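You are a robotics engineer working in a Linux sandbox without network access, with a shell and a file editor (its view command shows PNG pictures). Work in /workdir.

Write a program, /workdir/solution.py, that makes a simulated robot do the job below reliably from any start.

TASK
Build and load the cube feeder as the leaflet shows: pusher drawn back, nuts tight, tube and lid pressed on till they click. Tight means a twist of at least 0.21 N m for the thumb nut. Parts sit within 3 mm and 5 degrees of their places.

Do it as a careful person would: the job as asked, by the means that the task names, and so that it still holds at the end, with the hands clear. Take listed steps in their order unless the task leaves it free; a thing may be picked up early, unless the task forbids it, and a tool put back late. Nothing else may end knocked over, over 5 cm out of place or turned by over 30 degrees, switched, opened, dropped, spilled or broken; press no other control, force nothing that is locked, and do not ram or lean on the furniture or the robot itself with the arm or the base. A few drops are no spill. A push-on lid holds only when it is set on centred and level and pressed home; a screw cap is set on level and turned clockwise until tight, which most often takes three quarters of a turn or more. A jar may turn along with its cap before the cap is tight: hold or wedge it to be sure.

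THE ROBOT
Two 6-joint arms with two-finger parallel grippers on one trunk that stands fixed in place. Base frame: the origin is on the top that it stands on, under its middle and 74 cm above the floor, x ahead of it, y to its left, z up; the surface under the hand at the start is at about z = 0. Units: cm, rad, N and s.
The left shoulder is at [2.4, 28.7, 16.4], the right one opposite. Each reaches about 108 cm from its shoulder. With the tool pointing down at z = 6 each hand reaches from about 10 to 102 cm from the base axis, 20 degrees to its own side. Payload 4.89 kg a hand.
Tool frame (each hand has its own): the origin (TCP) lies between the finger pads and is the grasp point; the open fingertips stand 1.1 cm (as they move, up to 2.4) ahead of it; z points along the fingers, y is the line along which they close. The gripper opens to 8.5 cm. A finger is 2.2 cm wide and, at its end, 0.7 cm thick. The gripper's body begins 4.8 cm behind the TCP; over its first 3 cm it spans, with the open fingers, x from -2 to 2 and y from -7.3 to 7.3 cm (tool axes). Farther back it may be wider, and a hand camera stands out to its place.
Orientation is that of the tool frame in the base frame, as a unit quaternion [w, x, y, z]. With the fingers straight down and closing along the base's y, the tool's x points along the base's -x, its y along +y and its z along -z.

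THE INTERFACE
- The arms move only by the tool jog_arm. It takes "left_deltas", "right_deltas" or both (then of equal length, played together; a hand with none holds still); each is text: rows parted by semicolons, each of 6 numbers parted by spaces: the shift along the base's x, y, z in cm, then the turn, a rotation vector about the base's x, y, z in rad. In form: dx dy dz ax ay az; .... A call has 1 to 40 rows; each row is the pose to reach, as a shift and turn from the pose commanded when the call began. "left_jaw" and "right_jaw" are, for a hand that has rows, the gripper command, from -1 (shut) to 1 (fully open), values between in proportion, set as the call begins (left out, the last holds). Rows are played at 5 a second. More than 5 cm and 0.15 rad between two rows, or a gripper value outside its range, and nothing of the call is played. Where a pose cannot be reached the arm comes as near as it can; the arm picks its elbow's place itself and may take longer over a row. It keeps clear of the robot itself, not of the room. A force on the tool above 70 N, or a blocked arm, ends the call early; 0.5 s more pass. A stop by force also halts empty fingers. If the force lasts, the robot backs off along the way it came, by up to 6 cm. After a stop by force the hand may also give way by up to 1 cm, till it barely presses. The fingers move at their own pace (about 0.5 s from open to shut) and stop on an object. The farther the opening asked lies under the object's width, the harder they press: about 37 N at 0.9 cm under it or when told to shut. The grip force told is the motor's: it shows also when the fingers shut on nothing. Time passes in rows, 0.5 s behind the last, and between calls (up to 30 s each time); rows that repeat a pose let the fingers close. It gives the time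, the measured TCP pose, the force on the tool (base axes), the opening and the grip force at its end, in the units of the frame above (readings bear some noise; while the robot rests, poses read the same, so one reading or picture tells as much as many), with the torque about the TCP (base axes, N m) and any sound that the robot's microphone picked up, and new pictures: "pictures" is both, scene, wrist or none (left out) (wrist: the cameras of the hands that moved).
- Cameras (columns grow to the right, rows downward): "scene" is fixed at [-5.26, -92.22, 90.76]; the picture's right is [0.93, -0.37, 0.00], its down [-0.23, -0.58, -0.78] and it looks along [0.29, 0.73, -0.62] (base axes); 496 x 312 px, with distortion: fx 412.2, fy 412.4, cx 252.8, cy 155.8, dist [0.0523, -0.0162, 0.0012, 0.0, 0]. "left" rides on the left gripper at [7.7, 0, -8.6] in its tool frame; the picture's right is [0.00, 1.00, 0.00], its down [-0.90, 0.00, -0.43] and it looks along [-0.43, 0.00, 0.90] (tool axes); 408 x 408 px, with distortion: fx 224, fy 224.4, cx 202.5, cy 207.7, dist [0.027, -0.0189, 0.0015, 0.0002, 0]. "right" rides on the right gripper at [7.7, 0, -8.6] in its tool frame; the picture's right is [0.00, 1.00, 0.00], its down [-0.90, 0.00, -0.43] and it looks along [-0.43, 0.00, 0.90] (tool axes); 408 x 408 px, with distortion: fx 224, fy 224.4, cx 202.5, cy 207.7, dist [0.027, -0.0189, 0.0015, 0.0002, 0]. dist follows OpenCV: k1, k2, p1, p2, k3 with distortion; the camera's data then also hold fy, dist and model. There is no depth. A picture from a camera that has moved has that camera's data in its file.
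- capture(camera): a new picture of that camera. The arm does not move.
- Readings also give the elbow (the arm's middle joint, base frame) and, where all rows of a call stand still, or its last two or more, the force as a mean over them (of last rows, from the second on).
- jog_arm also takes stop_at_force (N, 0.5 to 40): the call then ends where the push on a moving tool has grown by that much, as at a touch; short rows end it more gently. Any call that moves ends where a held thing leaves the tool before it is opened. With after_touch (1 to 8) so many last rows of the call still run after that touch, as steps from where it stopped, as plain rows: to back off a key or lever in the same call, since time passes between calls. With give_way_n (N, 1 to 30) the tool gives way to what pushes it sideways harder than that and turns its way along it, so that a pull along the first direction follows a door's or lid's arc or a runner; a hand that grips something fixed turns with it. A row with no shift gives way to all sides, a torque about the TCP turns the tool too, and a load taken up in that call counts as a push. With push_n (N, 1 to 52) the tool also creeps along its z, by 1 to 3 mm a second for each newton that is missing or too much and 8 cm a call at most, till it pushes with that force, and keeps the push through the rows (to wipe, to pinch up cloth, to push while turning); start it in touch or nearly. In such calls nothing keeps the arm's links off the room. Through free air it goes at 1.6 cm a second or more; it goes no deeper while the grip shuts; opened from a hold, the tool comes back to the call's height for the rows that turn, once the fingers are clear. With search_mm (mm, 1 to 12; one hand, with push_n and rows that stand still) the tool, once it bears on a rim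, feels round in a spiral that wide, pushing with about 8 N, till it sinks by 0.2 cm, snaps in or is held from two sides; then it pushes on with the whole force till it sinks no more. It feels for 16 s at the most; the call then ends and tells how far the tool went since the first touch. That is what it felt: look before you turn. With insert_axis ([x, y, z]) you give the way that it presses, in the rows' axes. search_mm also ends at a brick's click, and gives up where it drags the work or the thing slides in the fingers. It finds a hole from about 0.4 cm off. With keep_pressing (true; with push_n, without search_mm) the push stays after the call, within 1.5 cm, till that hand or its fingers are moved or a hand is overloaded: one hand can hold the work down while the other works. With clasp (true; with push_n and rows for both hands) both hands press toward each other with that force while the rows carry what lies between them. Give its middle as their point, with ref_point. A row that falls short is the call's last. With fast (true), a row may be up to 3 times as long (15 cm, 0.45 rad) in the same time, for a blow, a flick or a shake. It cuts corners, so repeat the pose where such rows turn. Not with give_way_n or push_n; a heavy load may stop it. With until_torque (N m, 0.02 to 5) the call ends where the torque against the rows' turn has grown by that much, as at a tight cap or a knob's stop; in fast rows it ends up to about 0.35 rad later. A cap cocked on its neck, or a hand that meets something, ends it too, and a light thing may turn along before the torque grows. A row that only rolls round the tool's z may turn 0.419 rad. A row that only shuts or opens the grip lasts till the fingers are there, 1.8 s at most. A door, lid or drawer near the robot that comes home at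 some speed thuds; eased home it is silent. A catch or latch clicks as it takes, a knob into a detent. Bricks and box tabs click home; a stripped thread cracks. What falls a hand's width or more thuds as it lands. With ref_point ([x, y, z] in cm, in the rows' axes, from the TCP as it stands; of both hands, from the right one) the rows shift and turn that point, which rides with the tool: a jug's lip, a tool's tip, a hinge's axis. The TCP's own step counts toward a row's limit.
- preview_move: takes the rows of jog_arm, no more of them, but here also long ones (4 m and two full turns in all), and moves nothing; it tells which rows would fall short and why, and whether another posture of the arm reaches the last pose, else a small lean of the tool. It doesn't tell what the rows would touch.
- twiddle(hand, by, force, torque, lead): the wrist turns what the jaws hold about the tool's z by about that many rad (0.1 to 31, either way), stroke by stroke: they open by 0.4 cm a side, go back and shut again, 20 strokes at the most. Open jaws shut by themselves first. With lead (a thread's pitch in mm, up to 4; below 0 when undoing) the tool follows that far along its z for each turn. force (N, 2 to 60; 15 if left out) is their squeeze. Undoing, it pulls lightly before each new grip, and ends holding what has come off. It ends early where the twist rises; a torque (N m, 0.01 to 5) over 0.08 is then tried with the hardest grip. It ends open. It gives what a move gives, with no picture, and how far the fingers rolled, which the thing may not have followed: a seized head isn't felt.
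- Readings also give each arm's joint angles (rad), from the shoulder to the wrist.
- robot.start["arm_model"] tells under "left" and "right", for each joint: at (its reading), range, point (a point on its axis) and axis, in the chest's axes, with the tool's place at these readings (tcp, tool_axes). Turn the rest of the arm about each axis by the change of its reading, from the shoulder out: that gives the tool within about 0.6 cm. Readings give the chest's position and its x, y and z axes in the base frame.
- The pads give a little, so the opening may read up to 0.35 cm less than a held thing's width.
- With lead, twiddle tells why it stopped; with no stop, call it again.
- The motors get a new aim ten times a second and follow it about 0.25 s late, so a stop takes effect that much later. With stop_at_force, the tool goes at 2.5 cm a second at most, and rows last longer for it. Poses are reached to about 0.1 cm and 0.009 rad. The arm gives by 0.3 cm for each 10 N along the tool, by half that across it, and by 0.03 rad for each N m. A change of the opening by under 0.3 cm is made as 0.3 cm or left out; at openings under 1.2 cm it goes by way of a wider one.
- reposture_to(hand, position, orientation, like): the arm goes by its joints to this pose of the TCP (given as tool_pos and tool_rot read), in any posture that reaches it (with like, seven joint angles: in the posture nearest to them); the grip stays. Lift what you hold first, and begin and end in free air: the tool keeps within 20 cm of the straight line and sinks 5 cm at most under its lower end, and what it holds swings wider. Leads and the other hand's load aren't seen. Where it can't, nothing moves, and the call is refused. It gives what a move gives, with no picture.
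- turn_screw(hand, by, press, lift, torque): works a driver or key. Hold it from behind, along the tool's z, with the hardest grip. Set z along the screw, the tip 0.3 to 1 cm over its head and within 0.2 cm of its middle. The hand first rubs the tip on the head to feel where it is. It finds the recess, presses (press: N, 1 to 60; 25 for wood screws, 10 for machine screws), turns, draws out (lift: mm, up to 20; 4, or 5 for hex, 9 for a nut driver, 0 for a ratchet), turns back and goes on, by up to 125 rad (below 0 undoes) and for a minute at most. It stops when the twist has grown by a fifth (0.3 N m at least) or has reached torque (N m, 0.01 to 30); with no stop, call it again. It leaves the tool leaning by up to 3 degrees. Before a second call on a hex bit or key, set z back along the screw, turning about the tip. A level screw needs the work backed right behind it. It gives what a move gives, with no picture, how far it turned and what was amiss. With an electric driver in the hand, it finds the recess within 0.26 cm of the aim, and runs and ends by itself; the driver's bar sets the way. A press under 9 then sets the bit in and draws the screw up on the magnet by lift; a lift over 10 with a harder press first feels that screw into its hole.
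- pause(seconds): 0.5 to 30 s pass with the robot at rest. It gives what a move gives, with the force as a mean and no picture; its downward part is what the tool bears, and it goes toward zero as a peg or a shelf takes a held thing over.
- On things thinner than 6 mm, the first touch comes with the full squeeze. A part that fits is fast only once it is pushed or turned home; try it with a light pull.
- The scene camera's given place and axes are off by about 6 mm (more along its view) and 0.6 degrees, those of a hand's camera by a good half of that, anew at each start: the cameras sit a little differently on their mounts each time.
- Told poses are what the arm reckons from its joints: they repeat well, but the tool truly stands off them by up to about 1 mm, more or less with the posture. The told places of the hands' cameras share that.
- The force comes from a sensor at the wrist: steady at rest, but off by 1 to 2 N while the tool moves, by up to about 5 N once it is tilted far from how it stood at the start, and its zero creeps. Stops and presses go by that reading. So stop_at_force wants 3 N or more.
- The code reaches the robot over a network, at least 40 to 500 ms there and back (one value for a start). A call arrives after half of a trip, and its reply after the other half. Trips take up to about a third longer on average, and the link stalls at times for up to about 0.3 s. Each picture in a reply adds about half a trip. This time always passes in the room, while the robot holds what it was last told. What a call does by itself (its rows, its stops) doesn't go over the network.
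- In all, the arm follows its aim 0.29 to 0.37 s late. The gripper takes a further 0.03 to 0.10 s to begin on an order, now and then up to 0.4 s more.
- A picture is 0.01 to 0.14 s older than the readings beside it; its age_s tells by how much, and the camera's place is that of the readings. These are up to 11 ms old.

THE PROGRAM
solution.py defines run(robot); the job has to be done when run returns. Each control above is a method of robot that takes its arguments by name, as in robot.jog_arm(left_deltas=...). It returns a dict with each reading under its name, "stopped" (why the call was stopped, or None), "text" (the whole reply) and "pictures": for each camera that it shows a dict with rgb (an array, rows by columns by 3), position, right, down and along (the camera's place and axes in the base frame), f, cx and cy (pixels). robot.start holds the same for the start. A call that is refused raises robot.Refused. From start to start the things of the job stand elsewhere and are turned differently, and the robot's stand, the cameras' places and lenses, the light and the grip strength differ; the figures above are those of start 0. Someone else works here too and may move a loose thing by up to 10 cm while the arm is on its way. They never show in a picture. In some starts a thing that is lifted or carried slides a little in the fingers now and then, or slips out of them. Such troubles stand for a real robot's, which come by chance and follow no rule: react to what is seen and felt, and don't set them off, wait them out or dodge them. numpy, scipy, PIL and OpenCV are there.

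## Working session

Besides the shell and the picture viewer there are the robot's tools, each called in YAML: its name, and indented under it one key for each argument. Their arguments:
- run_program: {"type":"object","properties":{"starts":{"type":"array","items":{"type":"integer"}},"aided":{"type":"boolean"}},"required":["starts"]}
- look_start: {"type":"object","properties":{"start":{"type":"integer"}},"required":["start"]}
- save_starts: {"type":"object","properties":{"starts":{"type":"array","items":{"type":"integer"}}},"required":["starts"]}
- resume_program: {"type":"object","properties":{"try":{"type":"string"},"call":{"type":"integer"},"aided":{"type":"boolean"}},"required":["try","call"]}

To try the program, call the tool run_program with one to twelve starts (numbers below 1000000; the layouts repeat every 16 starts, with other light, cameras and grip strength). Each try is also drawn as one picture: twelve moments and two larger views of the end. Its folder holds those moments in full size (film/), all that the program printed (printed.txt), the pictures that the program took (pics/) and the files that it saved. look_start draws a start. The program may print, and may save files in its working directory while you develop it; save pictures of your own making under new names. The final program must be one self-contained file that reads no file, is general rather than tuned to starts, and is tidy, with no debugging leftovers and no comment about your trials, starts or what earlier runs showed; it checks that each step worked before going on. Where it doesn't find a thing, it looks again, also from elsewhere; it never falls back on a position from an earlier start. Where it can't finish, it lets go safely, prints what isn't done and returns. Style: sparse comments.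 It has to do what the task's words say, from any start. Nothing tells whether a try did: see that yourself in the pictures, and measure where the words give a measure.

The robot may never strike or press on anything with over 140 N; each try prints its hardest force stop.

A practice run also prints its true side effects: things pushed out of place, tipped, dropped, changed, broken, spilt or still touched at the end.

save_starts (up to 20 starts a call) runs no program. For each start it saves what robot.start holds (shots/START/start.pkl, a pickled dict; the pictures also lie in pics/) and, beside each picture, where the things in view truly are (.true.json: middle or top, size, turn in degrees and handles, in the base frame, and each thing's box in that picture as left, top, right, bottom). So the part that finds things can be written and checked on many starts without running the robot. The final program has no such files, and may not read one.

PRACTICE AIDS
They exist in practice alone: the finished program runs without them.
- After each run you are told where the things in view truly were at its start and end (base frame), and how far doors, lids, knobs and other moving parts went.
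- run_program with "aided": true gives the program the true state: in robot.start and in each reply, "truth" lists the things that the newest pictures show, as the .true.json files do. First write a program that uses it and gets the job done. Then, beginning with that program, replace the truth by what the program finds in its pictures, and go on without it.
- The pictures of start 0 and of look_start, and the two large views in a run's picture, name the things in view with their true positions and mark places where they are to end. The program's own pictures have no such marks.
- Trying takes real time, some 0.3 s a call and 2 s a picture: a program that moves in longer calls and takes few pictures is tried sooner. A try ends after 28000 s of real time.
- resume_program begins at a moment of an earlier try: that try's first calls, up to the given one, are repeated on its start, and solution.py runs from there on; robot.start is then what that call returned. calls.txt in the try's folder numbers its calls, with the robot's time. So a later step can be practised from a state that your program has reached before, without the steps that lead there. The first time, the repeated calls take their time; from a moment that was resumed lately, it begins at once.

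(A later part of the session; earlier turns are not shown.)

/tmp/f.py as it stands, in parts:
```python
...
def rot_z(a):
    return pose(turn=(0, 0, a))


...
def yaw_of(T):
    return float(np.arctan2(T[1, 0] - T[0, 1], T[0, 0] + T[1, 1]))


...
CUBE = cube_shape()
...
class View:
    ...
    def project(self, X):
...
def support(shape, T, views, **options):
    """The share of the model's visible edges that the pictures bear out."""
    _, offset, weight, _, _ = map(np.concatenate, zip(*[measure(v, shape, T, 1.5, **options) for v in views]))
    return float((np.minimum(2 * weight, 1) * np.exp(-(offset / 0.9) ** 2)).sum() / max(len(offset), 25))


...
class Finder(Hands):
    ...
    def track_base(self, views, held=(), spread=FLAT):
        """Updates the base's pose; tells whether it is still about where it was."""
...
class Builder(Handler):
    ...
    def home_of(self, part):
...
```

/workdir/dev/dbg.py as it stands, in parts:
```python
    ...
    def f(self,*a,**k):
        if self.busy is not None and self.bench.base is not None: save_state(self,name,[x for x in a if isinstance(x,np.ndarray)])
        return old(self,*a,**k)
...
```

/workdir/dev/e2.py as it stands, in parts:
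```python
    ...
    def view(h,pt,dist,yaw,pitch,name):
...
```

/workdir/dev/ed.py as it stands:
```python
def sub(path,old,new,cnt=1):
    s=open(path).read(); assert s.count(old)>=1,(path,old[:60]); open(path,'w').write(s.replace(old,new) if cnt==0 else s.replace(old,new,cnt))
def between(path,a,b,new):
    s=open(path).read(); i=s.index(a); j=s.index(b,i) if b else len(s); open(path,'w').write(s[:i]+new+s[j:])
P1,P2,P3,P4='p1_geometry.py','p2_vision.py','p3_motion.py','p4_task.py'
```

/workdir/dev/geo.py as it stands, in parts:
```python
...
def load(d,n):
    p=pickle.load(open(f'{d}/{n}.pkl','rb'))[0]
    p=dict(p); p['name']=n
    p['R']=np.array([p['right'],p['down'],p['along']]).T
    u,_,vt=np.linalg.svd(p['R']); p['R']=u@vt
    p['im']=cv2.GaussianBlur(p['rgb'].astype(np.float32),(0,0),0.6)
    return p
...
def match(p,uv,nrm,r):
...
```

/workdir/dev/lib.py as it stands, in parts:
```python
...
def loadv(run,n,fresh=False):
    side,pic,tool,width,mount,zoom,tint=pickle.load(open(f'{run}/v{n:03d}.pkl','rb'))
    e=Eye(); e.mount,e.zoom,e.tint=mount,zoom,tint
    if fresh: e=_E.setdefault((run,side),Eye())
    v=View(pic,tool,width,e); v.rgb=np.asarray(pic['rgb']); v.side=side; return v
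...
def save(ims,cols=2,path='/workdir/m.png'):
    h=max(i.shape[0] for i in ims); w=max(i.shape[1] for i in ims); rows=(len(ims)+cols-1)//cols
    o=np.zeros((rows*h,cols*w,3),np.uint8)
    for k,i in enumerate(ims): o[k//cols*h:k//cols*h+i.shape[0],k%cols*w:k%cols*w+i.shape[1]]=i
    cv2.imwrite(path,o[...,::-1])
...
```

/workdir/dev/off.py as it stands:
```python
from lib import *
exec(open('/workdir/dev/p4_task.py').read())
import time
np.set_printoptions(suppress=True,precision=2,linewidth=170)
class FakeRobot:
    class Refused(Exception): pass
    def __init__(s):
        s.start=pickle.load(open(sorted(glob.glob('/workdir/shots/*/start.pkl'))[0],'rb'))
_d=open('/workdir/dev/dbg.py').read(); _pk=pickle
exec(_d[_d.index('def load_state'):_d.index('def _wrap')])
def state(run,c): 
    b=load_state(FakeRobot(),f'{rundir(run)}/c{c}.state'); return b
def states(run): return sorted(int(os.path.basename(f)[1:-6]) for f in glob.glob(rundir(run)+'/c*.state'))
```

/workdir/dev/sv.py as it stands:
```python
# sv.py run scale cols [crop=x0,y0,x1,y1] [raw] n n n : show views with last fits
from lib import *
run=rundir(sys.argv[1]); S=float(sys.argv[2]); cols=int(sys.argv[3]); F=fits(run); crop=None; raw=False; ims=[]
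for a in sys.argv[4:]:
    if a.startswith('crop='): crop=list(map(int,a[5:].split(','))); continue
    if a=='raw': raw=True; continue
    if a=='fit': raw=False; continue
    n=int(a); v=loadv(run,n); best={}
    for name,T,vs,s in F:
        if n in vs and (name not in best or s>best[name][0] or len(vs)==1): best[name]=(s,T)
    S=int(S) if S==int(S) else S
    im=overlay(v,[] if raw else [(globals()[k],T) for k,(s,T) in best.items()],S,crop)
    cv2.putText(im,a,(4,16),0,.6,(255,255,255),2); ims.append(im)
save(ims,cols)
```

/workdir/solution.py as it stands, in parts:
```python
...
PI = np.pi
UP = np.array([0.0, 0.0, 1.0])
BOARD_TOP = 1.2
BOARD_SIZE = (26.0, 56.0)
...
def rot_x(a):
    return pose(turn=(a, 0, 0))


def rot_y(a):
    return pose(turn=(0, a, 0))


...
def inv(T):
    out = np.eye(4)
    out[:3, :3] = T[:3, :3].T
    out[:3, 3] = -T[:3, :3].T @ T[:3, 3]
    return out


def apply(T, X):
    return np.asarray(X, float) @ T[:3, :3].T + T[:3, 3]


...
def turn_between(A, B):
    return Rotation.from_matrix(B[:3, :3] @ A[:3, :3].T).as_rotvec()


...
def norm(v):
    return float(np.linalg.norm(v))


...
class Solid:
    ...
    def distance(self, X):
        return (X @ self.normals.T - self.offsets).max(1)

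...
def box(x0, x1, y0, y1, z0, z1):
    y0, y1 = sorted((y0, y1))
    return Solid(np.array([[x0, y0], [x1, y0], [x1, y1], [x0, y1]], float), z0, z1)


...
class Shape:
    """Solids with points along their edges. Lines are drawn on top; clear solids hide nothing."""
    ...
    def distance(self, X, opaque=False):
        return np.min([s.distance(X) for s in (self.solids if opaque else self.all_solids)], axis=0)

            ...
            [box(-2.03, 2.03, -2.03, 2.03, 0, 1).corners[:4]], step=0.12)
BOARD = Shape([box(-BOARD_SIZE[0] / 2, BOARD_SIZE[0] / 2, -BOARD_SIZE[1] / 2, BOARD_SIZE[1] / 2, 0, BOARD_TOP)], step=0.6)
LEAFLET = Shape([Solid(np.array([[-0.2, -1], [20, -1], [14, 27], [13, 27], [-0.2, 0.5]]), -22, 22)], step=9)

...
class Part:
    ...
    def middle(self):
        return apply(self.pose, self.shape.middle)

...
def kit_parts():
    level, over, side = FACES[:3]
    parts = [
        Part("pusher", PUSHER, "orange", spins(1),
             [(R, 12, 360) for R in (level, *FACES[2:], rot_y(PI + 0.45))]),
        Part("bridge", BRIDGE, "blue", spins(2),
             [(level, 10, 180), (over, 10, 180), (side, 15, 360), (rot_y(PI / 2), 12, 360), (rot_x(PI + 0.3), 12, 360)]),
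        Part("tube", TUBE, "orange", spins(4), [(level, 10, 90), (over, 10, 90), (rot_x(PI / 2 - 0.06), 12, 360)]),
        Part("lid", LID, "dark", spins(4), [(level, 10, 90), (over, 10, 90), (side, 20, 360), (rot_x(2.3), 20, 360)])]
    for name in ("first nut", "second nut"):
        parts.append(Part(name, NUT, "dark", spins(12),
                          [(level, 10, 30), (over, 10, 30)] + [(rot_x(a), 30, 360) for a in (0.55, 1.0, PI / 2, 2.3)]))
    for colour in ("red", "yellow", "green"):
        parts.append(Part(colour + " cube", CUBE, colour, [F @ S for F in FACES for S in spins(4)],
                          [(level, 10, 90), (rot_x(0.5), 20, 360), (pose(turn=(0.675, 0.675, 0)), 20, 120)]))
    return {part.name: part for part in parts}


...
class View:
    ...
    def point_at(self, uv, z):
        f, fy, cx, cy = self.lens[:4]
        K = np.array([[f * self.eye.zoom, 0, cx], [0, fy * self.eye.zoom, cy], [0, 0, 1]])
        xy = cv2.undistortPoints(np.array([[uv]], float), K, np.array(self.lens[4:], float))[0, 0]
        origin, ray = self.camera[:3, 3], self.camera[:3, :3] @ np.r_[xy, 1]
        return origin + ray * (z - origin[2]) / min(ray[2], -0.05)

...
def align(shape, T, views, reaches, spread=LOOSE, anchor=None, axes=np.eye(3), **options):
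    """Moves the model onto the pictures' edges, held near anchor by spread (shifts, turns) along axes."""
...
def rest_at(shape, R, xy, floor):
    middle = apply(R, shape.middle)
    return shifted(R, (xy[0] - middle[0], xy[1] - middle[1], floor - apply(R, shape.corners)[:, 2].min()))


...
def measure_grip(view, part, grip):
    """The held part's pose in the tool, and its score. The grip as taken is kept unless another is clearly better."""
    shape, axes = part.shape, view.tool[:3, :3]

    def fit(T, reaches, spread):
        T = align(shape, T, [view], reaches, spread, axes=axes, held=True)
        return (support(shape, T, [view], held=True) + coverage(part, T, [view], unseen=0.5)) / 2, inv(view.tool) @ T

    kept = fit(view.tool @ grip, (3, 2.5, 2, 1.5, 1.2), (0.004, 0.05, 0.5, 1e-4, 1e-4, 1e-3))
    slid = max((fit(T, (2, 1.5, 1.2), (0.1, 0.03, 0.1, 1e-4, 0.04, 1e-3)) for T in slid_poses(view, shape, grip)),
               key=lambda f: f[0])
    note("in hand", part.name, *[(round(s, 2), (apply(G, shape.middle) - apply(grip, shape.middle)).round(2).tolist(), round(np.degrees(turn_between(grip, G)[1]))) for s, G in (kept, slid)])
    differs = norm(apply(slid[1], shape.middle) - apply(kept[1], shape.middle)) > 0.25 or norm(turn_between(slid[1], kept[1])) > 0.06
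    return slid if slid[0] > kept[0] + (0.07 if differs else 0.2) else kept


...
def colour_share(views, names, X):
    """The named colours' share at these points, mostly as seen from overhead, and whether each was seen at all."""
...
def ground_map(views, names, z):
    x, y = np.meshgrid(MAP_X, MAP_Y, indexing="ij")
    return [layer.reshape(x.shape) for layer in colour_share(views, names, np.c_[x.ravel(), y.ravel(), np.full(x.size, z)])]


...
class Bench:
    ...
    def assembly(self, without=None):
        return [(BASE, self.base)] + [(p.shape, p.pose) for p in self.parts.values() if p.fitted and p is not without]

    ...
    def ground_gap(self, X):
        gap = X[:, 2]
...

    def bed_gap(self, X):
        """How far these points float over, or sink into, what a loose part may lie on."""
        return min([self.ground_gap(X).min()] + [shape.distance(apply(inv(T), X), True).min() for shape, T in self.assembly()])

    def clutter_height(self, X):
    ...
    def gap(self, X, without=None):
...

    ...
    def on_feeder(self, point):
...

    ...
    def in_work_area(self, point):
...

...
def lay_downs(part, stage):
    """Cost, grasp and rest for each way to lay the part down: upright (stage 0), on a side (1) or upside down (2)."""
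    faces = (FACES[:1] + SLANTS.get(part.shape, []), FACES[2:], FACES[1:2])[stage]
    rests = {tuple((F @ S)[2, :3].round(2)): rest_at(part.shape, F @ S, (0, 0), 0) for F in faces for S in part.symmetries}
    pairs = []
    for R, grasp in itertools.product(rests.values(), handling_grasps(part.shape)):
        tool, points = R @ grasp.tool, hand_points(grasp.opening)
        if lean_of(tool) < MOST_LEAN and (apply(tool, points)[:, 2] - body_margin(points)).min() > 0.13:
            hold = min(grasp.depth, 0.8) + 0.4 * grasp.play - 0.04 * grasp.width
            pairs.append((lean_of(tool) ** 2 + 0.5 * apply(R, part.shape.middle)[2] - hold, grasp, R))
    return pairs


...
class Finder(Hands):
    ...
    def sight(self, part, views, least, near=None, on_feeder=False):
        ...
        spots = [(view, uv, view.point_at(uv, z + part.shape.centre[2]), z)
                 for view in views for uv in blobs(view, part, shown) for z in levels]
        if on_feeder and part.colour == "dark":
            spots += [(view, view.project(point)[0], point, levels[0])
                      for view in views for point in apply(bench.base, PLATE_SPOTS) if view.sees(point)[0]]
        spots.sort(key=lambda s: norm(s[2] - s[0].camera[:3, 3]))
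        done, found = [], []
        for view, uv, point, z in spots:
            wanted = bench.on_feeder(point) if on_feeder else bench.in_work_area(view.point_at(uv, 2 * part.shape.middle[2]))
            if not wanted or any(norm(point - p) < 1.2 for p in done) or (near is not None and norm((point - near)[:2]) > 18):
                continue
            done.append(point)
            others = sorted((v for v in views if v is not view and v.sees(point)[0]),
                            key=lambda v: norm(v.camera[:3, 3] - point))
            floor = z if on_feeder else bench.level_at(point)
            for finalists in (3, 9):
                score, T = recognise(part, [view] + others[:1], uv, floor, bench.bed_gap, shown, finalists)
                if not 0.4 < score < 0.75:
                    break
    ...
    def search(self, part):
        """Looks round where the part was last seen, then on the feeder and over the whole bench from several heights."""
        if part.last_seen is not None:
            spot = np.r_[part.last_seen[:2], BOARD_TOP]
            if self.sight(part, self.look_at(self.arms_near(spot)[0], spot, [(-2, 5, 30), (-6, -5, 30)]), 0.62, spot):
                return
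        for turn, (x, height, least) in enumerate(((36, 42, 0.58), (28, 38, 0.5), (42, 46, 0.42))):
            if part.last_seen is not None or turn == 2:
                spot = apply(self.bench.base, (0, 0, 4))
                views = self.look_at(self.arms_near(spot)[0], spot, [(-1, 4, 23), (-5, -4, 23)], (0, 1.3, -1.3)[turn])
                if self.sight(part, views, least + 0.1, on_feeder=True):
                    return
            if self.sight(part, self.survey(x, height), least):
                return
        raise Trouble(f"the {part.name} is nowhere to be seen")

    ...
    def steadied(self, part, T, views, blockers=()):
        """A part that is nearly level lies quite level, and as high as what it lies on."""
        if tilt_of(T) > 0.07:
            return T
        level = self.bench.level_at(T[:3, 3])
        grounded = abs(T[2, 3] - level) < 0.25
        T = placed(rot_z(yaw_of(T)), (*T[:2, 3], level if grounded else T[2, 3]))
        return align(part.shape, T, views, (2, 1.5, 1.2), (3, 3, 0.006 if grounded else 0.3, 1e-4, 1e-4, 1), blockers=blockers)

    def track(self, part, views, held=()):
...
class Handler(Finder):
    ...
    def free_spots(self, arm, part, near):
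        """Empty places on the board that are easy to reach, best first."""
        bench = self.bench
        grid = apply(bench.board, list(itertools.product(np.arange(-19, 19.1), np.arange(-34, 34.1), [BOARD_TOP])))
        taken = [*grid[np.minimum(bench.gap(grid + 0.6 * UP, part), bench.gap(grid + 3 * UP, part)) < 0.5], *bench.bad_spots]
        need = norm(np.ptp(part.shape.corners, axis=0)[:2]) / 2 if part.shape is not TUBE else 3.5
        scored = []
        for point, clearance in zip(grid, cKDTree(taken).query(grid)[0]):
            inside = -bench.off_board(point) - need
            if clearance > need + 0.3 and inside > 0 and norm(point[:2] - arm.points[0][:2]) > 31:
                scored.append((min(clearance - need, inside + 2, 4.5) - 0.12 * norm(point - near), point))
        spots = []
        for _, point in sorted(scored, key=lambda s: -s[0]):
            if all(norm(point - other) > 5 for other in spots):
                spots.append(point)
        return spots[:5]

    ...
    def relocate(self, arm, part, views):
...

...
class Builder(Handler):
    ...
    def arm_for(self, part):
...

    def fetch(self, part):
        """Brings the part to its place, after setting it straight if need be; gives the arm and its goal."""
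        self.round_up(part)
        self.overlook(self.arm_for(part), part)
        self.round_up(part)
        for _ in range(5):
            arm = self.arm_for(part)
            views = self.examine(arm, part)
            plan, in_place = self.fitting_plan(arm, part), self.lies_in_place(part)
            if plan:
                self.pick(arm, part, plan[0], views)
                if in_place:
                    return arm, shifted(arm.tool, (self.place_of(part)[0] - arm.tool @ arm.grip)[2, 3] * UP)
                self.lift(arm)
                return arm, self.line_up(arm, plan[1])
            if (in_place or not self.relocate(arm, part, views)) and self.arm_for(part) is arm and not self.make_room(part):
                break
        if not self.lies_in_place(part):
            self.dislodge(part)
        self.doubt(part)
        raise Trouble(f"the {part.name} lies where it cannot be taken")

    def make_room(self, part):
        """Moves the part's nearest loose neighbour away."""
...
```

```bash
cd /workdir/dev && python3 - <<'E'
from ed import *
sub(P1,"BOARD = Shape([box(-BOARD_SIZE[0] / 2, BOARD_SIZE[0] / 2, -BOARD_SIZE[1] / 2, BOARD_SIZE[1] / 2, 0, BOARD_TOP)], step=0.6)",
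"BOARD = Shape([box(-BOARD_SIZE[0] / 2, BOARD_SIZE[0] / 2, -BOARD_SIZE[1] / 2, BOARD_SIZE[1] / 2, 0, BOARD_TOP)],\n              step=0.6)")
sub(P1,"(side, 15, 360), (rot_y(PI / 2), 12, 360), (rot_x(PI + 0.3), 12, 360)]),","(side, 15, 360),\n              (rot_y(PI / 2), 12, 360), (rot_x(PI + 0.3), 12, 360)]),")
sub(P2,"""    differs = norm(apply(slid[1], shape.middle) - apply(kept[1], shape.middle)) > 0.25 or norm(turn_between(slid[1], kept[1])) > 0.06
""","""    apart = norm(apply(slid[1], shape.middle) - apply(kept[1], shape.middle))
    differs = apart > 0.25 or norm(turn_between(slid[1], kept[1])) > 0.06
""")
sub(P2,"""    return [layer.reshape(x.shape) for layer in colour_share(views, names, np.c_[x.ravel(), y.ravel(), np.full(x.size, z)])]
""","""    points = np.c_[x.ravel(), y.ravel(), np.full(x.size, z)]
    return [layer.reshape(x.shape) for layer in colour_share(views, names, points)]
""")
sub(P3,"""        return min([self.ground_gap(X).min()] + [shape.distance(apply(inv(T), X), True).min() for shape, T in self.assembly()])
""","""        gaps = [shape.distance(apply(inv(T), X), True).min() for shape, T in self.assembly()]
        return min(self.ground_gap(X).min(), *gaps)
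""")
sub(P3,"""    rests = {tuple((F @ S)[2, :3].round(2)): rest_at(part.shape, F @ S, (0, 0), 0) for F in faces for S in part.symmetries}
""","""    rests = {tuple((F @ S)[2, :3].round(2)): rest_at(part.shape, F @ S, (0, 0), 0)
             for F in faces for S in part.symmetries}
""")
sub(P4,"""            wanted = bench.on_feeder(point) if on_feeder else bench.in_work_area(view.point_at(uv, 2 * part.shape.middle[2]))
            if not wanted or any(norm(point - p) < 1.2 for p in done) or (near is not None and norm((point - near)[:2]) > 18):
""","""            summit = view.point_at(uv, 2 * part.shape.middle[2])
            wanted = bench.on_feeder(point) if on_feeder else bench.in_work_area(summit)
            too_far = near is not None and norm((point - near)[:2]) > 18
            if not wanted or too_far or any(norm(point - p) < 1.2 for p in done):
""")
sub(P4,"then on the feeder and over the whole bench from several heights.","then on the feeder and over the bench from several heights.")
sub(P4,"""        return align(part.shape, T, views, (2, 1.5, 1.2), (3, 3, 0.006 if grounded else 0.3, 1e-4, 1e-4, 1), blockers=blockers)
""","""        spread = (3, 3, 0.006 if grounded else 0.3, 1e-4, 1e-4, 1)
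        return align(part.shape, T, views, (2, 1.5, 1.2), spread, blockers=blockers)
""")
sub(P4,"""        taken = [*grid[np.minimum(bench.gap(grid + 0.6 * UP, part), bench.gap(grid + 3 * UP, part)) < 0.5], *bench.bad_spots]
""","""        gaps = np.minimum(bench.gap(grid + 0.6 * UP, part), bench.gap(grid + 3 * UP, part))
        taken = [*grid[gaps < 0.5], *bench.bad_spots]
""")
sub(P4,"""            if (in_place or not self.relocate(arm, part, views)) and self.arm_for(part) is arm and not self.make_room(part):
""","""            moved = not in_place and self.relocate(arm, part, views)
            if not moved and self.arm_for(part) is arm and not self.make_room(part):
""")
E
python3 final.py; grep -n "#" ../solution.py | grep -v "# -----" | cut -c1-150; grep -n "print\|open(\|truth" ../solution.py | cut -c1-150; python3 sv.py 034_start32 3 2 crop=130,130,280,280 raw 8 9 >/dev/null
```

```text
2156 lines; long: []
once: [] [] []
214:    a = h - 0.045  # the rounded edges show a little inside the faces
255:            return T @ rot_z(-np.arctan2(T[2, 0], T[2, 1]))  # it lies on one of its flats
422:        shadow = np.interp(u, (-0.2, 0.14, 0.19, 0.27), (0.94, 0.26, 0.3, 1.0))  # how dark the ground gets in that hue
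1189:SLANTS = {LID: [rot_x(0.8)], BRIDGE: [rot_x(1.35)]}  # let go like this, they settle upright
1791:    bounce = 0.0  # how far toward the outlet the lowest cube has come to rest
1922:        if arm.tool[2, 3] > goal[2, 3] + 0.2:  # it rubs on a wall: let it sink by itself
1928:        if self.bounce < BOUNCE_BACK:  # a short stroke brings the lowest cube under the tube
2029:        felt = part.fast and share > 0.3 and part.failures > 1  # the click or the twist outweighs a poor picture
2101:                    part.pose, part.fitted = self.home_of(part), True  # it may have fallen into the tube
2132:                    self.parts["pusher"].done = False  # to be looked at once more
2115:            print(f"Setback: {trouble}.")
2155:        print("The red cube lies over 3 mm off its place and could not be pushed there.")
2156:    print(f"Not done: {', '.join(undone)}. Stopped because {cause}." if undone else "The feeder is built and loaded.")
```

View /workdir/m.png

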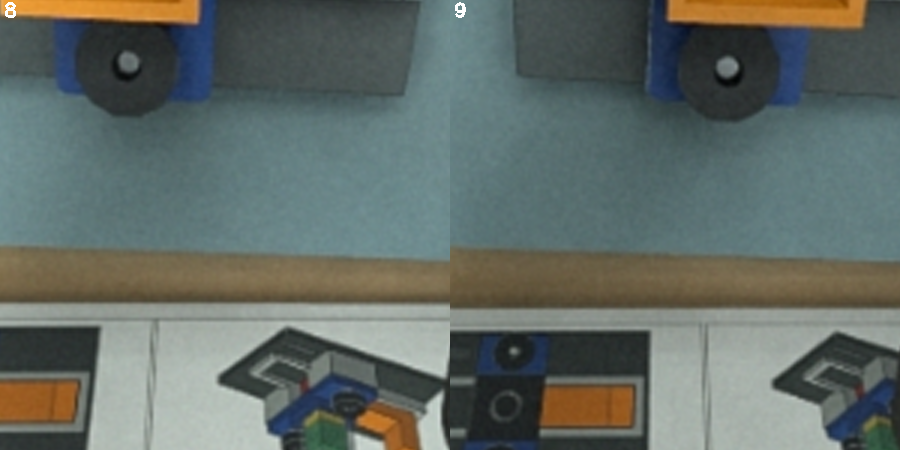

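```bash
cd /workdir/dev && python3 sv.py 034_start32 3 2 crop=130,30,280,180 raw 8 9 >/dev/null; cp ../solution.py /workdir/dev/final_a.py
```

```text
(no output)
```

View /workdir/m.png

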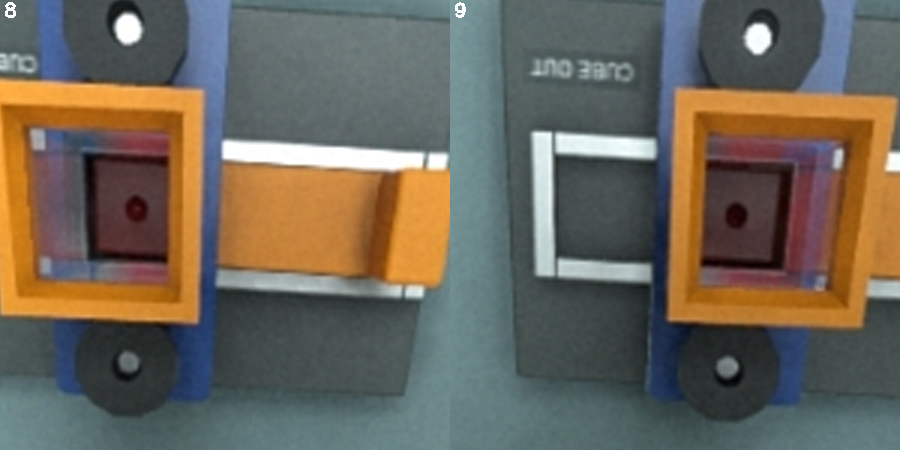

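run_program:
  starts: [100,101,102,103,104,105]

```text
start 100: the program ran to its end; ended at 839 s after 414 calls; force stops 0; side effects: none; picture: runs/035_start100/film.png
truly, at the start (base frame, cm): feeder base middle [37.0, -5.0, 3.8], turned -90.0 degrees; pusher middle [45.5, 13.5, 3.7], turned -26.0 degrees; bridge plate middle [23.6, 18.6, 2.0], turned -80.0 degrees; test cube middle [21.3, -30.6, 1.3], turned 90.0 degrees; test cube middle [45.4, -24.8, 2.5], turned -40.0 degrees; test cube middle [26.3, -9.1, 2.5], turned 137.0 degrees; thumb nut middle [24.7, 5.9, 2.0], turned 166.0 degrees; thumb nut middle [33.7, 23.8, 1.3], turned 4.0 degrees; cube tube middle [49.1, -6.9, 4.5], turned -69.0 degrees; tube lid middle [50.8, -32.6, 2.1], turned -151.0 degrees; feeder leaflet middle [63.3, -6.4, 13.3], turned -91.0 degrees; blue plug middle [54.2, 32.7, 0.7], turned -15.0 degrees; blue plug middle [50.8, 32.7, 0.7], turned -176.0 degrees; green plug middle [47.2, 32.7, 0.7], turned -5.0 degrees; green plug middle [43.8, 32.7, 0.7], turned -64.0 degrees; white plug middle [40.2, 32.7, 0.7], turned -5.0 degrees
truly, at the end (base frame, cm): feeder base middle [37.0, -4.7, 3.8], turned -90.0 degrees; pusher middle [37.1, -0.9, 4.7], turned -90.0 degrees; bridge plate middle [37.0, -6.0, 5.8], turned -90.0 degrees; test cube middle [37.0, -6.0, 3.5], turned 96.0 degrees; test cube middle [37.1, -6.0, 8.4], turned 90.0 degrees; thumb nut middle [41.0, -6.0, 6.4], turned 103.0 degrees; thumb nut middle [33.0, -5.9, 6.4], turned -48.0 degrees; cube tube middle [37.0, -6.0, 9.0], turned -90.0 degrees; tube lid middle [37.0, -6.0, 12.8], turned -180.0 degrees; white lead middle [38.5, 44.4, 0.2]; green lead middle [45.5, 44.4,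 0.2]; red lead middle [31.5, 44.5, 0.2]; green t-shirt middle [34.0, -59.3, 2.5], its own corners (two of the hem, then the upper outer ends) [[37.8, -60.8, 0.2], [33.7, -55.9, 3.9], [31.8, -48.6, 1.8], [39.2, -69.8, 0.1]], the middle of its top edge [22.1, -54.0, 0.5], 23% lying open; blue lead middle [52.5, 44.5, 0.2]
The feeder is built and loaded.

start 101: the program ran to its end; ended at 769 s after 381 calls; force stops 0; side effects: none; picture: runs/035_start101/film.png
truly, at the start (base frame, cm): feeder base middle [37.0, -15.0, 3.8], turned -90.0 degrees; pusher middle [39.6, 7.2, 3.7], turned -127.0 degrees; bridge plate middle [30.2, 16.1, 0.9], turned 96.0 degrees; test cube middle [31.9, -42.8, 2.5], turned -92.0 degrees; test cube middle [48.2, -11.5, 2.5], turned -63.0 degrees; test cube middle [44.0, -42.1, 2.5], turned 25.0 degrees; thumb nut middle [25.9, -4.8, 2.0], turned 16.0 degrees; cube tube middle [46.8, -2.8, 4.5], turned -85.0 degrees; tube lid middle [50.1, -42.0, 2.2], turned 100.0 degrees; blue plug middle [54.2, 22.7, 0.7], turned -15.0 degrees; blue plug middle [50.8, 22.7, 0.7], turned -176.0 degrees; green plug middle [47.2, 22.7, 0.7], turned -5.0 degrees; green plug middle [43.7, 22.7, 0.7], turned -64.0 degrees; white plug middle [40.2, 22.7, 0.7], turned -5.0 degrees; feeder leaflet middle [63.0, -14.2, 13.3], turned -91.0 degrees; white plug middle [36.7, 22.7, 0.7], turned -64.0 degrees
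truly, at the end (base frame, cm): feeder base middle [37.0, -14.9, 3.8], turned -90.0 degrees; pusher middle [37.0, -11.0, 4.7], turned -90.0 degrees; bridge plate middle [37.0, -16.1, 5.8], turned 90.0 degrees; test cube middle [37.1, -16.1, 3.5], turned -90.0 degrees; test cube middle [37.1, -16.0, 6.0], turned 2.0 degrees; test cube middle [36.9, -16.1, 8.4], turned 3.0 degrees; thumb nut middle [41.0, -16.1, 6.4], turned -40.0 degrees; thumb nut middle [33.0, -16.1, 6.4], turned 106.0 degrees; cube tube middle [37.0, -16.1, 9.0], turned -89.0 degrees; tube lid middle [37.0, -16.1, 12.8], turned 91.0 degrees; green t-shirt middle [34.0, -69.3, 2.5], its own corners (two of the hem, then the upper outer ends) [[37.8, -70.8, 0.2], [33.8, -65.9, 3.9], [31.8, -58.6, 1.8], [39.2, -79.8, 0.1]], the middle of its top edge [22.1, -64.0, 0.5], 23% lying open; feeder kit board middle [37.0, -15.0, 0.6], turned -90.0 degrees; feeder leaflet middle [63.0, -14.2, 13.3], turned -91.0 degrees
The feeder is built and loaded.

start 102: the program ran to its end; ended at 650 s after 343 calls; force stops 0; side effects: none; picture: runs/035_start102/film.png
truly, at the start (base frame, cm): feeder base middle [32.9, 1.0, 3.8], turned 5.0 degrees; pusher middle [33.7, 28.5, 3.3], turned 94.0 degrees; bridge plate middle [23.9, 23.3, 2.1], turned 99.0 degrees; test cube middle [28.9, -28.3, 2.5], turned -95.0 degrees; test cube middle [44.7, -20.8, 2.5], turned -63.0 degrees; test cube middle [27.8, -22.2, 2.5], turned -162.0 degrees; thumb nut middle [34.6, 11.1, 2.0], turned -107.0 degrees; thumb nut middle [18.3, 4.0, 1.4], turned -103.0 degrees; cube tube middle [29.5, -10.4, 4.5], turned -91.0 degrees; tube lid middle [21.2, -12.2, 2.5], turned -19.0 degrees; feeder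 leaflet middle [58.0, 0.0, 13.3], turned -90.0 degrees; blue plug middle [49.2, 37.7, 0.7], turned -15.0 degrees; blue plug middle [45.8, 37.7, 0.7], turned -176.0 degrees; green plug middle [42.2, 37.7, 0.7], turned -5.0 degrees; green plug middle [38.8, 37.7, 0.7], turned -64.0 degrees; white plug middle [35.2, 37.7, 0.7], turned -5.0 degrees
truly, at the end (base frame, cm): feeder base middle [32.8, 1.1, 3.8], turned 5.0 degrees; pusher middle [29.0, 0.7, 4.7], turned 5.0 degrees; bridge plate middle [34.0, 1.1, 5.8], turned 5.0 degrees; test cube middle [34.0, 1.0, 6.0], turned -86.0 degrees; test cube middle [34.0, 1.0, 8.4], turned -175.0 degrees; thumb nut middle [33.7, 5.1, 6.4], turned 108.0 degrees; thumb nut middle [34.4, -2.8, 6.4], turned -103.0 degrees; cube tube middle [34.0, 1.1, 9.0], turned -85.0 degrees; tube lid middle [34.0, 1.1, 12.8], turned 5.0 degrees; green plug middle [38.8, 37.7, 0.7], turned -64.0 degrees; green plug middle [42.2, 37.7, 0.7], turned -5.0 degrees; green lead middle [40.5, 49.4, 0.2]; white plug middle [35.2, 37.7, 0.7], turned -5.0 degrees; blue plug middle [45.8, 37.7, 0.7], turned -176.0 degrees; white lead middle [33.5, 49.4, 0.2]; white plug middle [31.8, 37.7, 0.7], turned -64.0 degrees
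The feeder is built and loaded.

start 103: the program ran to its end; ended at 684 s after 376 calls; force stops 0; side effects: none; picture: runs/035_start103/film.png
truly, at the start (base frame, cm): feeder base middle [42.4, -5.4, 3.8], turned -5.0 degrees; pusher middle [42.4, 21.8, 3.7], turned 83.0 degrees; bridge plate middle [23.5, 1.5, 2.0], turned 175.0 degrees; test cube middle [22.1, -30.2, 1.3], turned -3.0 degrees; test cube middle [34.8, -22.6, 2.5], turned 73.0 degrees; test cube middle [28.3, -11.6, 2.5], turned -170.0 degrees; thumb nut middle [27.7, 25.5, 0.8], turned 50.0 degrees; thumb nut middle [36.2, 26.4, 0.8], turned -37.0 degrees; cube tube middle [47.2, -17.4, 4.5], turned -42.0 degrees; tube lid middle [43.7, -31.8, 2.5], turned -146.0 degrees; blue plug middle [54.2, 32.7, 0.7], turned -15.0 degrees; blue plug middle [50.8, 32.7, 0.7], turned -176.0 degrees; green plug middle [47.2, 32.7, 0.7], turned -5.0 degrees; green plug middle [43.7, 32.7, 0.7], turned -64.0 degrees; feeder leaflet middle [62.7, -5.4, 13.3], turned -90.0 degrees; blue lead middle [52.5, 44.5, 0.2]
truly, at the end (base frame, cm): feeder base middle [42.4, -5.4, 3.8], turned -5.0 degrees; pusher middle [38.5, -5.1, 4.7], turned -5.0 degrees; bridge plate middle [43.5, -5.5, 5.8], turned 175.0 degrees; test cube middle [43.6, -5.5, 6.0], turned 81.0 degrees; test cube middle [43.4, -5.4, 8.4], turned 175.0 degrees; thumb nut middle [43.2, -9.5, 6.4], turned 53.0 degrees; thumb nut middle [43.9, -1.6, 6.4], turned -56.0 degrees; cube tube middle [43.5, -5.5, 9.0], turned -5.0 degrees; tube lid middle [43.5, -5.5, 12.8], turned 175.0 degrees; white lead middle [38.5, 44.5, 0.2]; green lead middle [45.5, 44.5, 0.2]; red lead middle [31.5, 44.5, 0.2]; white plug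 middle [40.2, 32.7, 0.7], turned -5.0 degrees; white plug middle [36.7, 32.7, 0.7], turned -64.0 degrees; green plug middle [43.7, 32.7, 0.7], turned -64.0 degrees; green t-shirt middle [34.0, -59.3, 2.5], its own corners (two of the hem, then the upper outer ends) [[37.8, -60.8, 0.2], [33.8, -55.9, 3.9], [31.8, -48.6, 1.8], [39.2, -69.8, 0.1]], the middle of its top edge [22.1, -54.0, 0.5], 23% lying open
Setback: the tube is not where it was.
The feeder is built and loaded.

start 104: the program ran to its end; ended at 718 s after 370 calls; force stops 0; side effects: none; picture: runs/035_start104/film.png
truly, at the start (base frame, cm): feeder base middle [33.5, 0.4, 3.8], turned -19.0 degrees; pusher middle [32.9, 32.8, 1.4], turned 161.0 degrees; bridge plate middle [45.8, 26.3, 2.1], turned 68.0 degrees; test cube middle [36.5, -26.7, 2.5], turned -135.0 degrees; test cube middle [34.0, -14.5, 2.5], turned -98.0 degrees; test cube middle [49.6, -26.7, 2.5], turned 72.0 degrees; thumb nut middle [23.1, 21.7, 1.3], turned -74.0 degrees; thumb nut middle [45.2, 16.5, 2.0], turned 75.0 degrees; cube tube middle [49.2, -8.2, 4.5], turned -175.0 degrees; tube lid middle [23.2, -21.8, 2.3], turned -59.0 degrees; feeder leaflet middle [63.3, 1.2, 13.3], turned -91.0 degrees; blue plug middle [50.8, 37.7, 0.7], turned -176.0 degrees; green plug middle [47.2, 37.7, 0.7], turned -5.0 degrees; blue plug middle [54.2, 37.7, 0.7], turned -15.0 degrees; green plug middle [43.8, 37.7, 0.7], turned -64.0 degrees; white plug middle [40.2, 37.7, 0.7], turned -4.0 degrees
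truly, at the end (base frame, cm): feeder base middle [33.5, 0.3, 3.8], turned -19.0 degrees; pusher middle [29.9, 1.5, 4.7], turned -19.0 degrees; bridge plate middle [34.6, -0.1, 5.8], turned 161.0 degrees; test cube middle [34.6, 0.0, 3.5], turned 162.0 degrees; test cube middle [34.4, -0.2, 6.0], turned -109.0 degrees; thumb nut middle [33.4, -3.8, 6.4], turned -127.0 degrees; thumb nut middle [35.9, 3.7, 6.4], turned 27.0 degrees; cube tube middle [34.6, -0.1, 9.0], turned 161.0 degrees; tube lid middle [34.6, -0.1, 12.8], turned -109.0 degrees; green t-shirt middle [34.0, -54.3, 2.5], its own corners (two of the hem, then the upper outer ends) [[37.8, -55.8, 0.2], [33.7, -50.9, 3.9], [31.8, -43.6, 1.8], [39.2, -64.8, 0.1]], the middle of its top edge [22.1, -49.0, 0.5], 23% lying open; white plug middle [40.2, 37.7, 0.7], turned -4.0 degrees; white plug middle [36.8, 37.7, 0.7], turned -167.0 degrees; green plug middle [43.8, 37.7, 0.7], turned -64.0 degrees; white lead middle [38.5, 49.5, 0.2]; red plug middle [33.2, 37.7, 0.7], turned -4.0 degrees; green lead middle [45.5, 49.4, 0.2]
The feeder is built and loaded.

start 105: the program ran to its end; ended at 722 s after 381 calls; force stops 0; side effects: none; picture: runs/035_start105/film.png
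truly, at the start (base frame, cm): feeder base middle [37.0, -5.0, 3.8], turned -90.0 degrees; pusher middle [37.7, 25.9, 3.2], turned 83.0 degrees; bridge plate middle [35.5, 11.0, 2.1], turned 148.0 degrees; test cube middle [48.4, -27.2, 2.5], turned 175.0 degrees; test cube middle [36.4, -22.4, 2.5], turned 88.0 degrees; test cube middle [28.8, -27.8, 2.5], turned -169.0 degrees; thumb nut middle [27.8, -4.1, 2.0], turned -48.0 degrees; thumb nut middle [45.1, 14.4, 2.0], turned -131.0 degrees; cube tube middle [47.9, -18.7, 4.5], turned -8.0 degrees; tube lid middle [22.6, -12.5, 2.1], turned -180.0 degrees; feeder leaflet middle [62.5, -5.6, 13.3], turned -92.0 degrees; blue plug middle [54.2, 32.7, 0.7], turned -15.0 degrees; blue plug middle [50.8, 32.7, 0.7], turned -176.0 degrees; green plug middle [47.2, 32.7, 0.7], turned -5.0 degrees; green plug middle [43.7, 32.7, 0.7], turned -64.0 degrees; white plug middle [40.2, 32.7, 0.7], turned -5.0 degrees
truly, at the end (base frame, cm): feeder base middle [37.0, -4.8, 3.8], turned -91.0 degrees; pusher middle [37.0, -1.0, 4.7], turned -91.0 degrees; bridge plate middle [36.9, -6.0, 5.8], turned -91.0 degrees; test cube middle [36.9, -5.9, 3.5], turned 180.0 degrees; test cube middle [36.9, -6.0, 6.0], turned 89.0 degrees; test cube middle [36.8, -5.9, 8.4], turned 180.0 degrees; thumb nut middle [40.9, -6.1, 6.4], turned -108.0 degrees; thumb nut middle [32.9, -6.0, 6.4], turned 163.0 degrees; cube tube middle [36.9, -6.0, 9.0], turned -1.0 degrees; tube lid middle [36.9, -6.0, 12.8], turned 180.0 degrees; green t-shirt middle [34.0, -59.3, 2.5], its own corners (two of the hem, then the upper outer ends) [[37.8, -60.8, 0.2], [33.8, -55.9, 3.9], [31.8, -48.6, 1.8], [39.2, -69.8, 0.1]], the middle of its top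 edge [22.1, -54.0, 0.5], 23% lying open; yellow plug middle [26.2, 32.7, 0.7], turned -42.0 degrees; yellow plug middle [22.7, 32.7, 0.7], turned -11.0 degrees
The feeder is built and loaded.
```

```bash
cd /workdir/dev && cat > t4.py <<'E'
from off import *
import re
note=lambda *a:None
out=[]
for R in sorted(glob.glob('/workdir/runs/02[3-9]_*')+glob.glob('/workdir/runs/03[0-3]_*')):
    if not os.path.exists(R+'/log.txt'): continue
    for l in open(R+'/log.txt'):
        m=re.match(r'\[c(\d+) v(\d+) .*confirm (\w+ cube) ([\d.]+) ([-\d.]+)',l)
        if not m or float(m[4])<0.5 or float(m[5])>0.6: continue
        c,n,name=int(m[1]),int(m[2]),m[3]
        b=state(R,max(x for x in states(R) if x<c)); V=[loadv(R,k) for k in (n-1,n)]
        b.track_base(V); part=b.parts[name]; home=b.home_of(part); bl=b.bench.assembly(part)
        F=[]
        for a in (-0.14,-0.07,0,0.07,0.14):
            T=align(CUBE,home@rot_z(a),V,(3,2.5,2,1.5,1.2),(0.3,0.3,0.02,1e-3,1e-3,0.2),blockers=bl)
            F.append((support(CUBE,T,V,blockers=bl),np.degrees(yaw_of(inv(home)@T)),T))
        s,y,T=max(F,key=lambda f:f[0]); out.append((R,n,name,T,bl,home))
        print(R[-11:],n,name[:3],round(s,2),round(y,1),(inv(home)@T)[:2,3],np.round([f[1] for f in F],1))
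pickle.dump([(R,n,name,T,home) for R,n,name,T,bl,home in out],open('cubes.pkl','wb'))
E
python3 t4.py
```

```text
base 0.86 [-0.06  0.08  0.  ] 0.02
023_start12 1 red 0.39 -1.1 [0.06 0.17] [-1.3 -1.1 -0.2  0.4  0.1]
base 0.85 [ 0.02  0.   -0.  ] 0.02
023_start12 3 red 0.61 -1.7 [0.07 0.17] [-1.9 -1.7 -0.9 -1.  -0.8]
base 0.83 [ 0.02 -0.   -0.  ] 0.1
024_start15 62 red 0.76 -0.7 [-0.21  0.22] [-0.9 -0.8 -0.7 -0.7 -0.5]
base 0.82 [ 0.01  0.02 -0.  ] 0.2
024_start15 69 yel 0.9 -1.1 [ 0.04 -0.11] [-1.2 -1.2 -1.1 -1.1 -1. ]
base 0.85 [-0.   -0.02 -0.  ] 0.13
024_start15 76 gre 0.81 0.2 [-0.05 -0.08] [0.2 0.2 0.2 0.2 0.3]
base 0.82 [ 0.01 -0.03  0.  ] 0.08
024_start18 59 red 0.77 0.4 [0.01 0.09] [-0.3  0.2  0.2  0.3  0.4]
base 0.83 [ 0.01  0.   -0.  ] 0.08
024_start18 66 yel 0.84 -1.1 [-0.07 -0.05] [-1.2 -1.1 -0.9  0.   0. ]
base 0.83 [ 0.    0.01 -0.  ] -0.01
024_start18 73 gre 0.78 -0.1 [0.02 0.19] [-4.3 -0.3 -0.5 -0.1  0.2]
base 0.86 [ 0.   -0.01 -0.  ] -0.03
024_start19 77 red 0.66 -0.8 [-0.05 -0.02] [-0.8 -0.5 -0.5 -0.3 -0.1]
base 0.88 [ 0.05 -0.03  0.  ] 0.02
024_start19 84 yel 0.68 -0.8 [-0.07 -0.1 ] [-1.  -0.9 -0.8 -0.8 -0.6]
base 0.87 [ 0.03 -0.    0.  ] -0.04
024_start19 91 gre 0.69 -0.9 [-0.08  0.1 ] [-0.9 -0.7 -0.6 -0.6 -0.5]
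base 0.85 [0.02 0.01 0.  ] -0.03
024_start24 65 red 0.78 3.9 [-0.05 -0.05] [3.4 3.4 4.  3.9 4. ]
base 0.83 [ 0.02 -0.01  0.  ] -0.01
024_start24 72 yel 0.82 -1.8 [ 0.09 -0.02] [-1.9 -2.  -1.9 -1.8 -1.6]
base 0.86 [0.04 0.02 0.  ] -0.09
024_start24 79 gre 0.68 1.5 [ 0.01 -0.07] [1.8 1.4 1.5 1.5 1.6]
base 0.82 [-0.01  0.01 -0.  ] 0.05
024_start29 71 red 0.85 1.9 [-0.31 -0.25] [-3.2  1.9  1.9  1.9  2. ]
base 0.86 [0.01 0.02 0.  ] 0.09
024_start29 78 yel 0.85 -0.9 [-0.1  -0.01] [-0.9 -0.9 -0.8 -0.8 -0.8]
base 0.87 [ 0.03  0.01 -0.  ] 0.03
024_start29 89 gre 0.75 -1.0 [-0.03  0.07] [-1.  -0.8 -0.8 -0.6  2.3]
base 0.83 [ 0.01 -0.01  0.  ] -0.05
025_start32 57 red 0.76 -0.0 [-0.31 -0.05] [-0.7 -0.6 -0.5 -0.2 -0. ]
base 0.85 [ 0.01 -0.01 -0.  ] -0.09
025_start32 64 yel 0.88 2.8 [-0.1  -0.06] [2.7 2.7 2.8 2.8 2.8]
base 0.85 [-0.01 -0.   -0.  ] -0.05
025_start32 71 gre 0.81 -0.9 [-0.14 -0.1 ] [-0.9 -0.9 -0.9 -0.9  0.1]
base 0.87 [ 0.04 -0.02  0.  ] 0.06
025_start35 65 red 0.83 -1.4 [0.16 0.2 ] [-1.6 -1.7 -1.4 -1.5 -0.8]
base 0.86 [-0.06  0.    0.  ] 0.19
025_start35 76 yel 0.81 1.4 [-0.04  0.08] [1.4 1.4 1.3 1.4 1.4]
base 0.87 [0.03 0.   0.  ] -0.04
025_start35 83 gre 0.75 -1.8 [ 0.08 -0.04] [-1.8 -2.6  1.8  1.6  1.9]
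base 0.82 [-0.01 -0.03  0.  ] 0.08
025_start37 65 red 0.79 3.6 [-0.09 -0.13] [2.5 2.7 2.8 2.9 3.6]
base 0.77 [-0.04 -0.01 -0.  ] 0.06
025_start37 72 yel 0.77 -1.9 [-0.04 -0.14] [-1.9 -1.9 -3.  -1.9 -1.9]
base 0.81 [-0.01 -0.01 -0.  ] 0.04
025_start37 79 gre 0.75 -1.4 [-0.02 -0.02] [-1.3 -1.2 -1.3 -1.4  3. ]
base 0.82 [0.01 0.03 0.  ] -0.14
025_start38 67 red 0.81 0.5 [ 0.05 -0.07] [0.5 0.6 0.6 0.7 0.7]
base 0.82 [0.07 0.   0.  ] -0.14
025_start38 74 yel 0.83 0.9 [ 0.11 -0.13] [0.9 0.9 0.9 1.  1. ]
base 0.82 [0.01 0.03 0.  ] -0.15
025_start38 81 gre 0.71 -2.1 [-0.05 -0.08] [-2.1 -2.  -0.2  2.8  3.2]
base 0.76 [-0.01  0.01 -0.  ] -0.21
025_start45 61 red 0.76 0.8 [ 0.2  -0.03] [-0.6 -0.2  0.   0.1  0.8]
base 0.8 [-0.01  0.03 -0.  ] -0.13
025_start45 68 yel 0.79 0.5 [-0.1  -0.02] [0.3 0.4 0.4 0.5 0.5]
base 0.78 [ 0.   -0.02 -0.  ] -0.17
025_start45 79 gre 0.68 0.1 [-0.21 -0.07] [0.1 0.3 0.3 0.4 0.4]
base 0.85 [-0.05  0.04  0.  ] -0.07
027_start12 78 red 0.74 -1.1 [0.02 0.03] [-1.3 -1.2 -1.1 -0.7  2.6]
base 0.86 [ 0.03  0.01 -0.  ] 0.0
027_start14 125 red 0.78 -1.1 [-0.21  0.01] [-1.6 -1.4 -1.1 -1.1 -0.9]
base 0.86 [ 0.01 -0.01 -0.  ] 0.06
027_start14 140 yel 0.84 -1.7 [0.01 0.07] [-1.8 -1.8 -1.7 -1.7 -1.7]
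base 0.86 [ 0.01  0.01 -0.  ] -0.07
027_start14 165 gre 0.69 -1.4 [-0.05  0.14] [-1.6 -1.5 -1.4 -1.5 -1.1]
base 0.85 [ 0.02 -0.    0.  ] -0.17
028_start12 17 yel 0.78 -2.3 [0.06 0.1 ] [-2.3 -2.2 -2.2 -2.2 -2. ]
base 0.85 [ 0.04 -0.03  0.  ] -0.04
028_start12 24 gre 0.63 1.2 [ 0.05 -0.04] [-1.9 -0.2 -0.3  1.2  2.2]
base 0.82 [0.06 0.04 0.  ] -0.08
/029_start2 14 red 0.62 -2.2 [0.3  0.16] [-2.2  4.7  4.9  7.3  7.4]
base 0.85 [-0.02 -0.11  0.  ] -0.03
/029_start2 16 red 0.81 -0.4 [0.14 0.18] [-0.4 -0.5 -0.3 -0.5 -0.4]
base 0.82 [0.01 0.06 0.  ] 0.05
/029_start2 23 yel 0.72 0.3 [-0.17 -0.03] [0.2 0.3 0.4 0.5 0.5]
base 0.84 [0.05 0.06 0.  ] -0.05
/029_start2 30 gre 0.64 -1.0 [0.04 0.02] [-2.4 -1.2 -1.1 -1.2 -1. ]
base 0.81 [ 0.03  0.04 -0.  ] -0.09
/030_start0 99 red 0.85 -1.7 [-0.01  0.11] [-2.5 -1.7 -1.8 -2.  -1.9]
base 0.83 [ 0.02  0.04 -0.  ] -0.08
/030_start0 120 yel 0.85 -1.0 [ 0.1  -0.12] [-1.  -1.  -0.9 -0.9 -0.9]
base 0.84 [ 0.    0.01 -0.  ] 0.01
/030_start0 137 gre 0.69 -0.9 [-0.09 -0.02] [-0.8 -0.9 -0.8 -0.7 -0.6]
base 0.81 [-0.01 -0.   -0.  ] -0.14
/030_start1 115 red 0.82 -0.3 [ 0.33 -0.02] [-0.5 -0.5 -0.5 -0.3 -0.2]
base 0.81 [ 0.01  0.01 -0.  ] 0.03
/030_start1 117 red 0.86 0.5 [ 0.06 -0.03] [0.3 0.3 0.4 0.5 0.5]
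base 0.83 [-0.04  0.02 -0.  ] 0.05
/030_start1 132 yel 0.83 0.2 [ 0.02 -0.03] [0.1 0.1 0.1 0.2 0.2]
base 0.81 [-0.02  0.01 -0.  ] -0.16
/030_start1 153 gre 0.65 1.0 [-0.14 -0.03] [0.7 0.7 0.8 1.  1.1]
base 0.84 [0.01 0.01 0.  ] -0.09
/030_start7 95 red 0.76 -0.3 [-0.04  0.01] [-1.3 -0.8 -1.2 -0.5 -0.3]
base 0.84 [0.03 0.01 0.  ] -0.07
/030_start7 110 yel 0.84 -0.1 [-0.01  0.13] [-0.7 -0.7 -0.4 -0.3 -0.1]
base 0.81 [ 0.04 -0.01  0.  ] 0.04
/030_start7 131 gre 0.71 -2.0 [-0.03  0.06] [-2.1 -2.  -2.  -2.  -1.7]
base 0.83 [0.01 0.02 0.  ] -0.01
/030_start9 129 red 0.89 -2.2 [0.26 0.18] [-2.4 -2.4 -2.3 -2.2 -2.1]
base 0.84 [-0.02  0.01  0.  ] 0.09
/030_start9 144 yel 0.94 1.6 [ 0.02 -0.05] [1.5 1.6 1.6 1.6 1.6]
base 0.8 [-0.01  0.01  0.  ] 0.04
/030_start9 173 gre 0.73 -0.5 [0.01 0.  ] [-0.7 -0.6 -0.6 -0.5 -0.6]
base 0.82 [ 0.01 -0.02  0.  ] -0.03
032_start32 1 red 0.74 0.1 [-0.31 -0.06] [-1.6 -1.4 -1.2 -1.   0.1]
base 0.83 [ 0.03  0.02 -0.  ] -0.09
032_start32 8 yel 0.93 -1.8 [-0.09 -0.11] [-1.8 -1.8 -1.8 -1.7 -1.7]
base 0.84 [ 0.02 -0.01 -0.  ] -0.08
032_start32 15 gre 0.76 1.1 [-0.11 -0.03] [-1.5  1.1  1.1  1.1  2.7]
base 0.83 [-0.02 -0.04  0.  ] -0.0
/033_start3 31 red 0.69 5.1 [ 0.13 -0.21] [2.9 2.8 3.6 4.2 5.1]
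base 0.82 [-0.02 -0.03 -0.  ] -0.06
/033_start3 38 yel 0.71 0.3 [ 0.08 -0.1 ] [-0.1  0.1  0.3  0.2  0.3]
base 0.83 [-0.01 -0.    0.  ] 0.06
/033_start3 45 gre 0.6 -1.1 [0.01 0.  ] [-1.4 -1.3 -1.2 -1.1 -1.1]
```

```bash
cd /workdir/dev && cat > t5.py <<'E'
from off import *
D=pickle.load(open('cubes.pkl','rb')); ims=[]
def rect(v,T,h=1.9,n=200):
    g=np.linspace(-h,h,n); X,Y=np.meshgrid(g,-g)
    im=cv2.remap(v.rgb,v.project(apply(T,np.c_[X.ravel(),Y.ravel(),np.full(X.size,2.5)])).reshape(n,n,2).astype(np.float32),None,cv2.INTER_CUBIC)
    return (255*(im/255.)**0.6).astype(np.uint8)
for R,n,name,T,home in D:
    if name[0]=='r' and (R[-9:],n) in [(r[-9:],k) for r,k in(('033_start3',31),('024_start24',65),('025_start37',65),('029_start2',14),('024_start29',71),('025_start45',61),('030_start9',129),('024_start15',62),('025_start35',65))]:
        for k in (n-1,n):
            im=rect(loadv(R,k),home); cv2.putText(im,R[-11:]+' %.1f'%np.degrees(yaw_of(inv(home)@T)),(2,12),0,.4,(255,255,255),1); ims.append(im)
save(ims,6)
E
python3 t5.py
```

```text
(no output)
```

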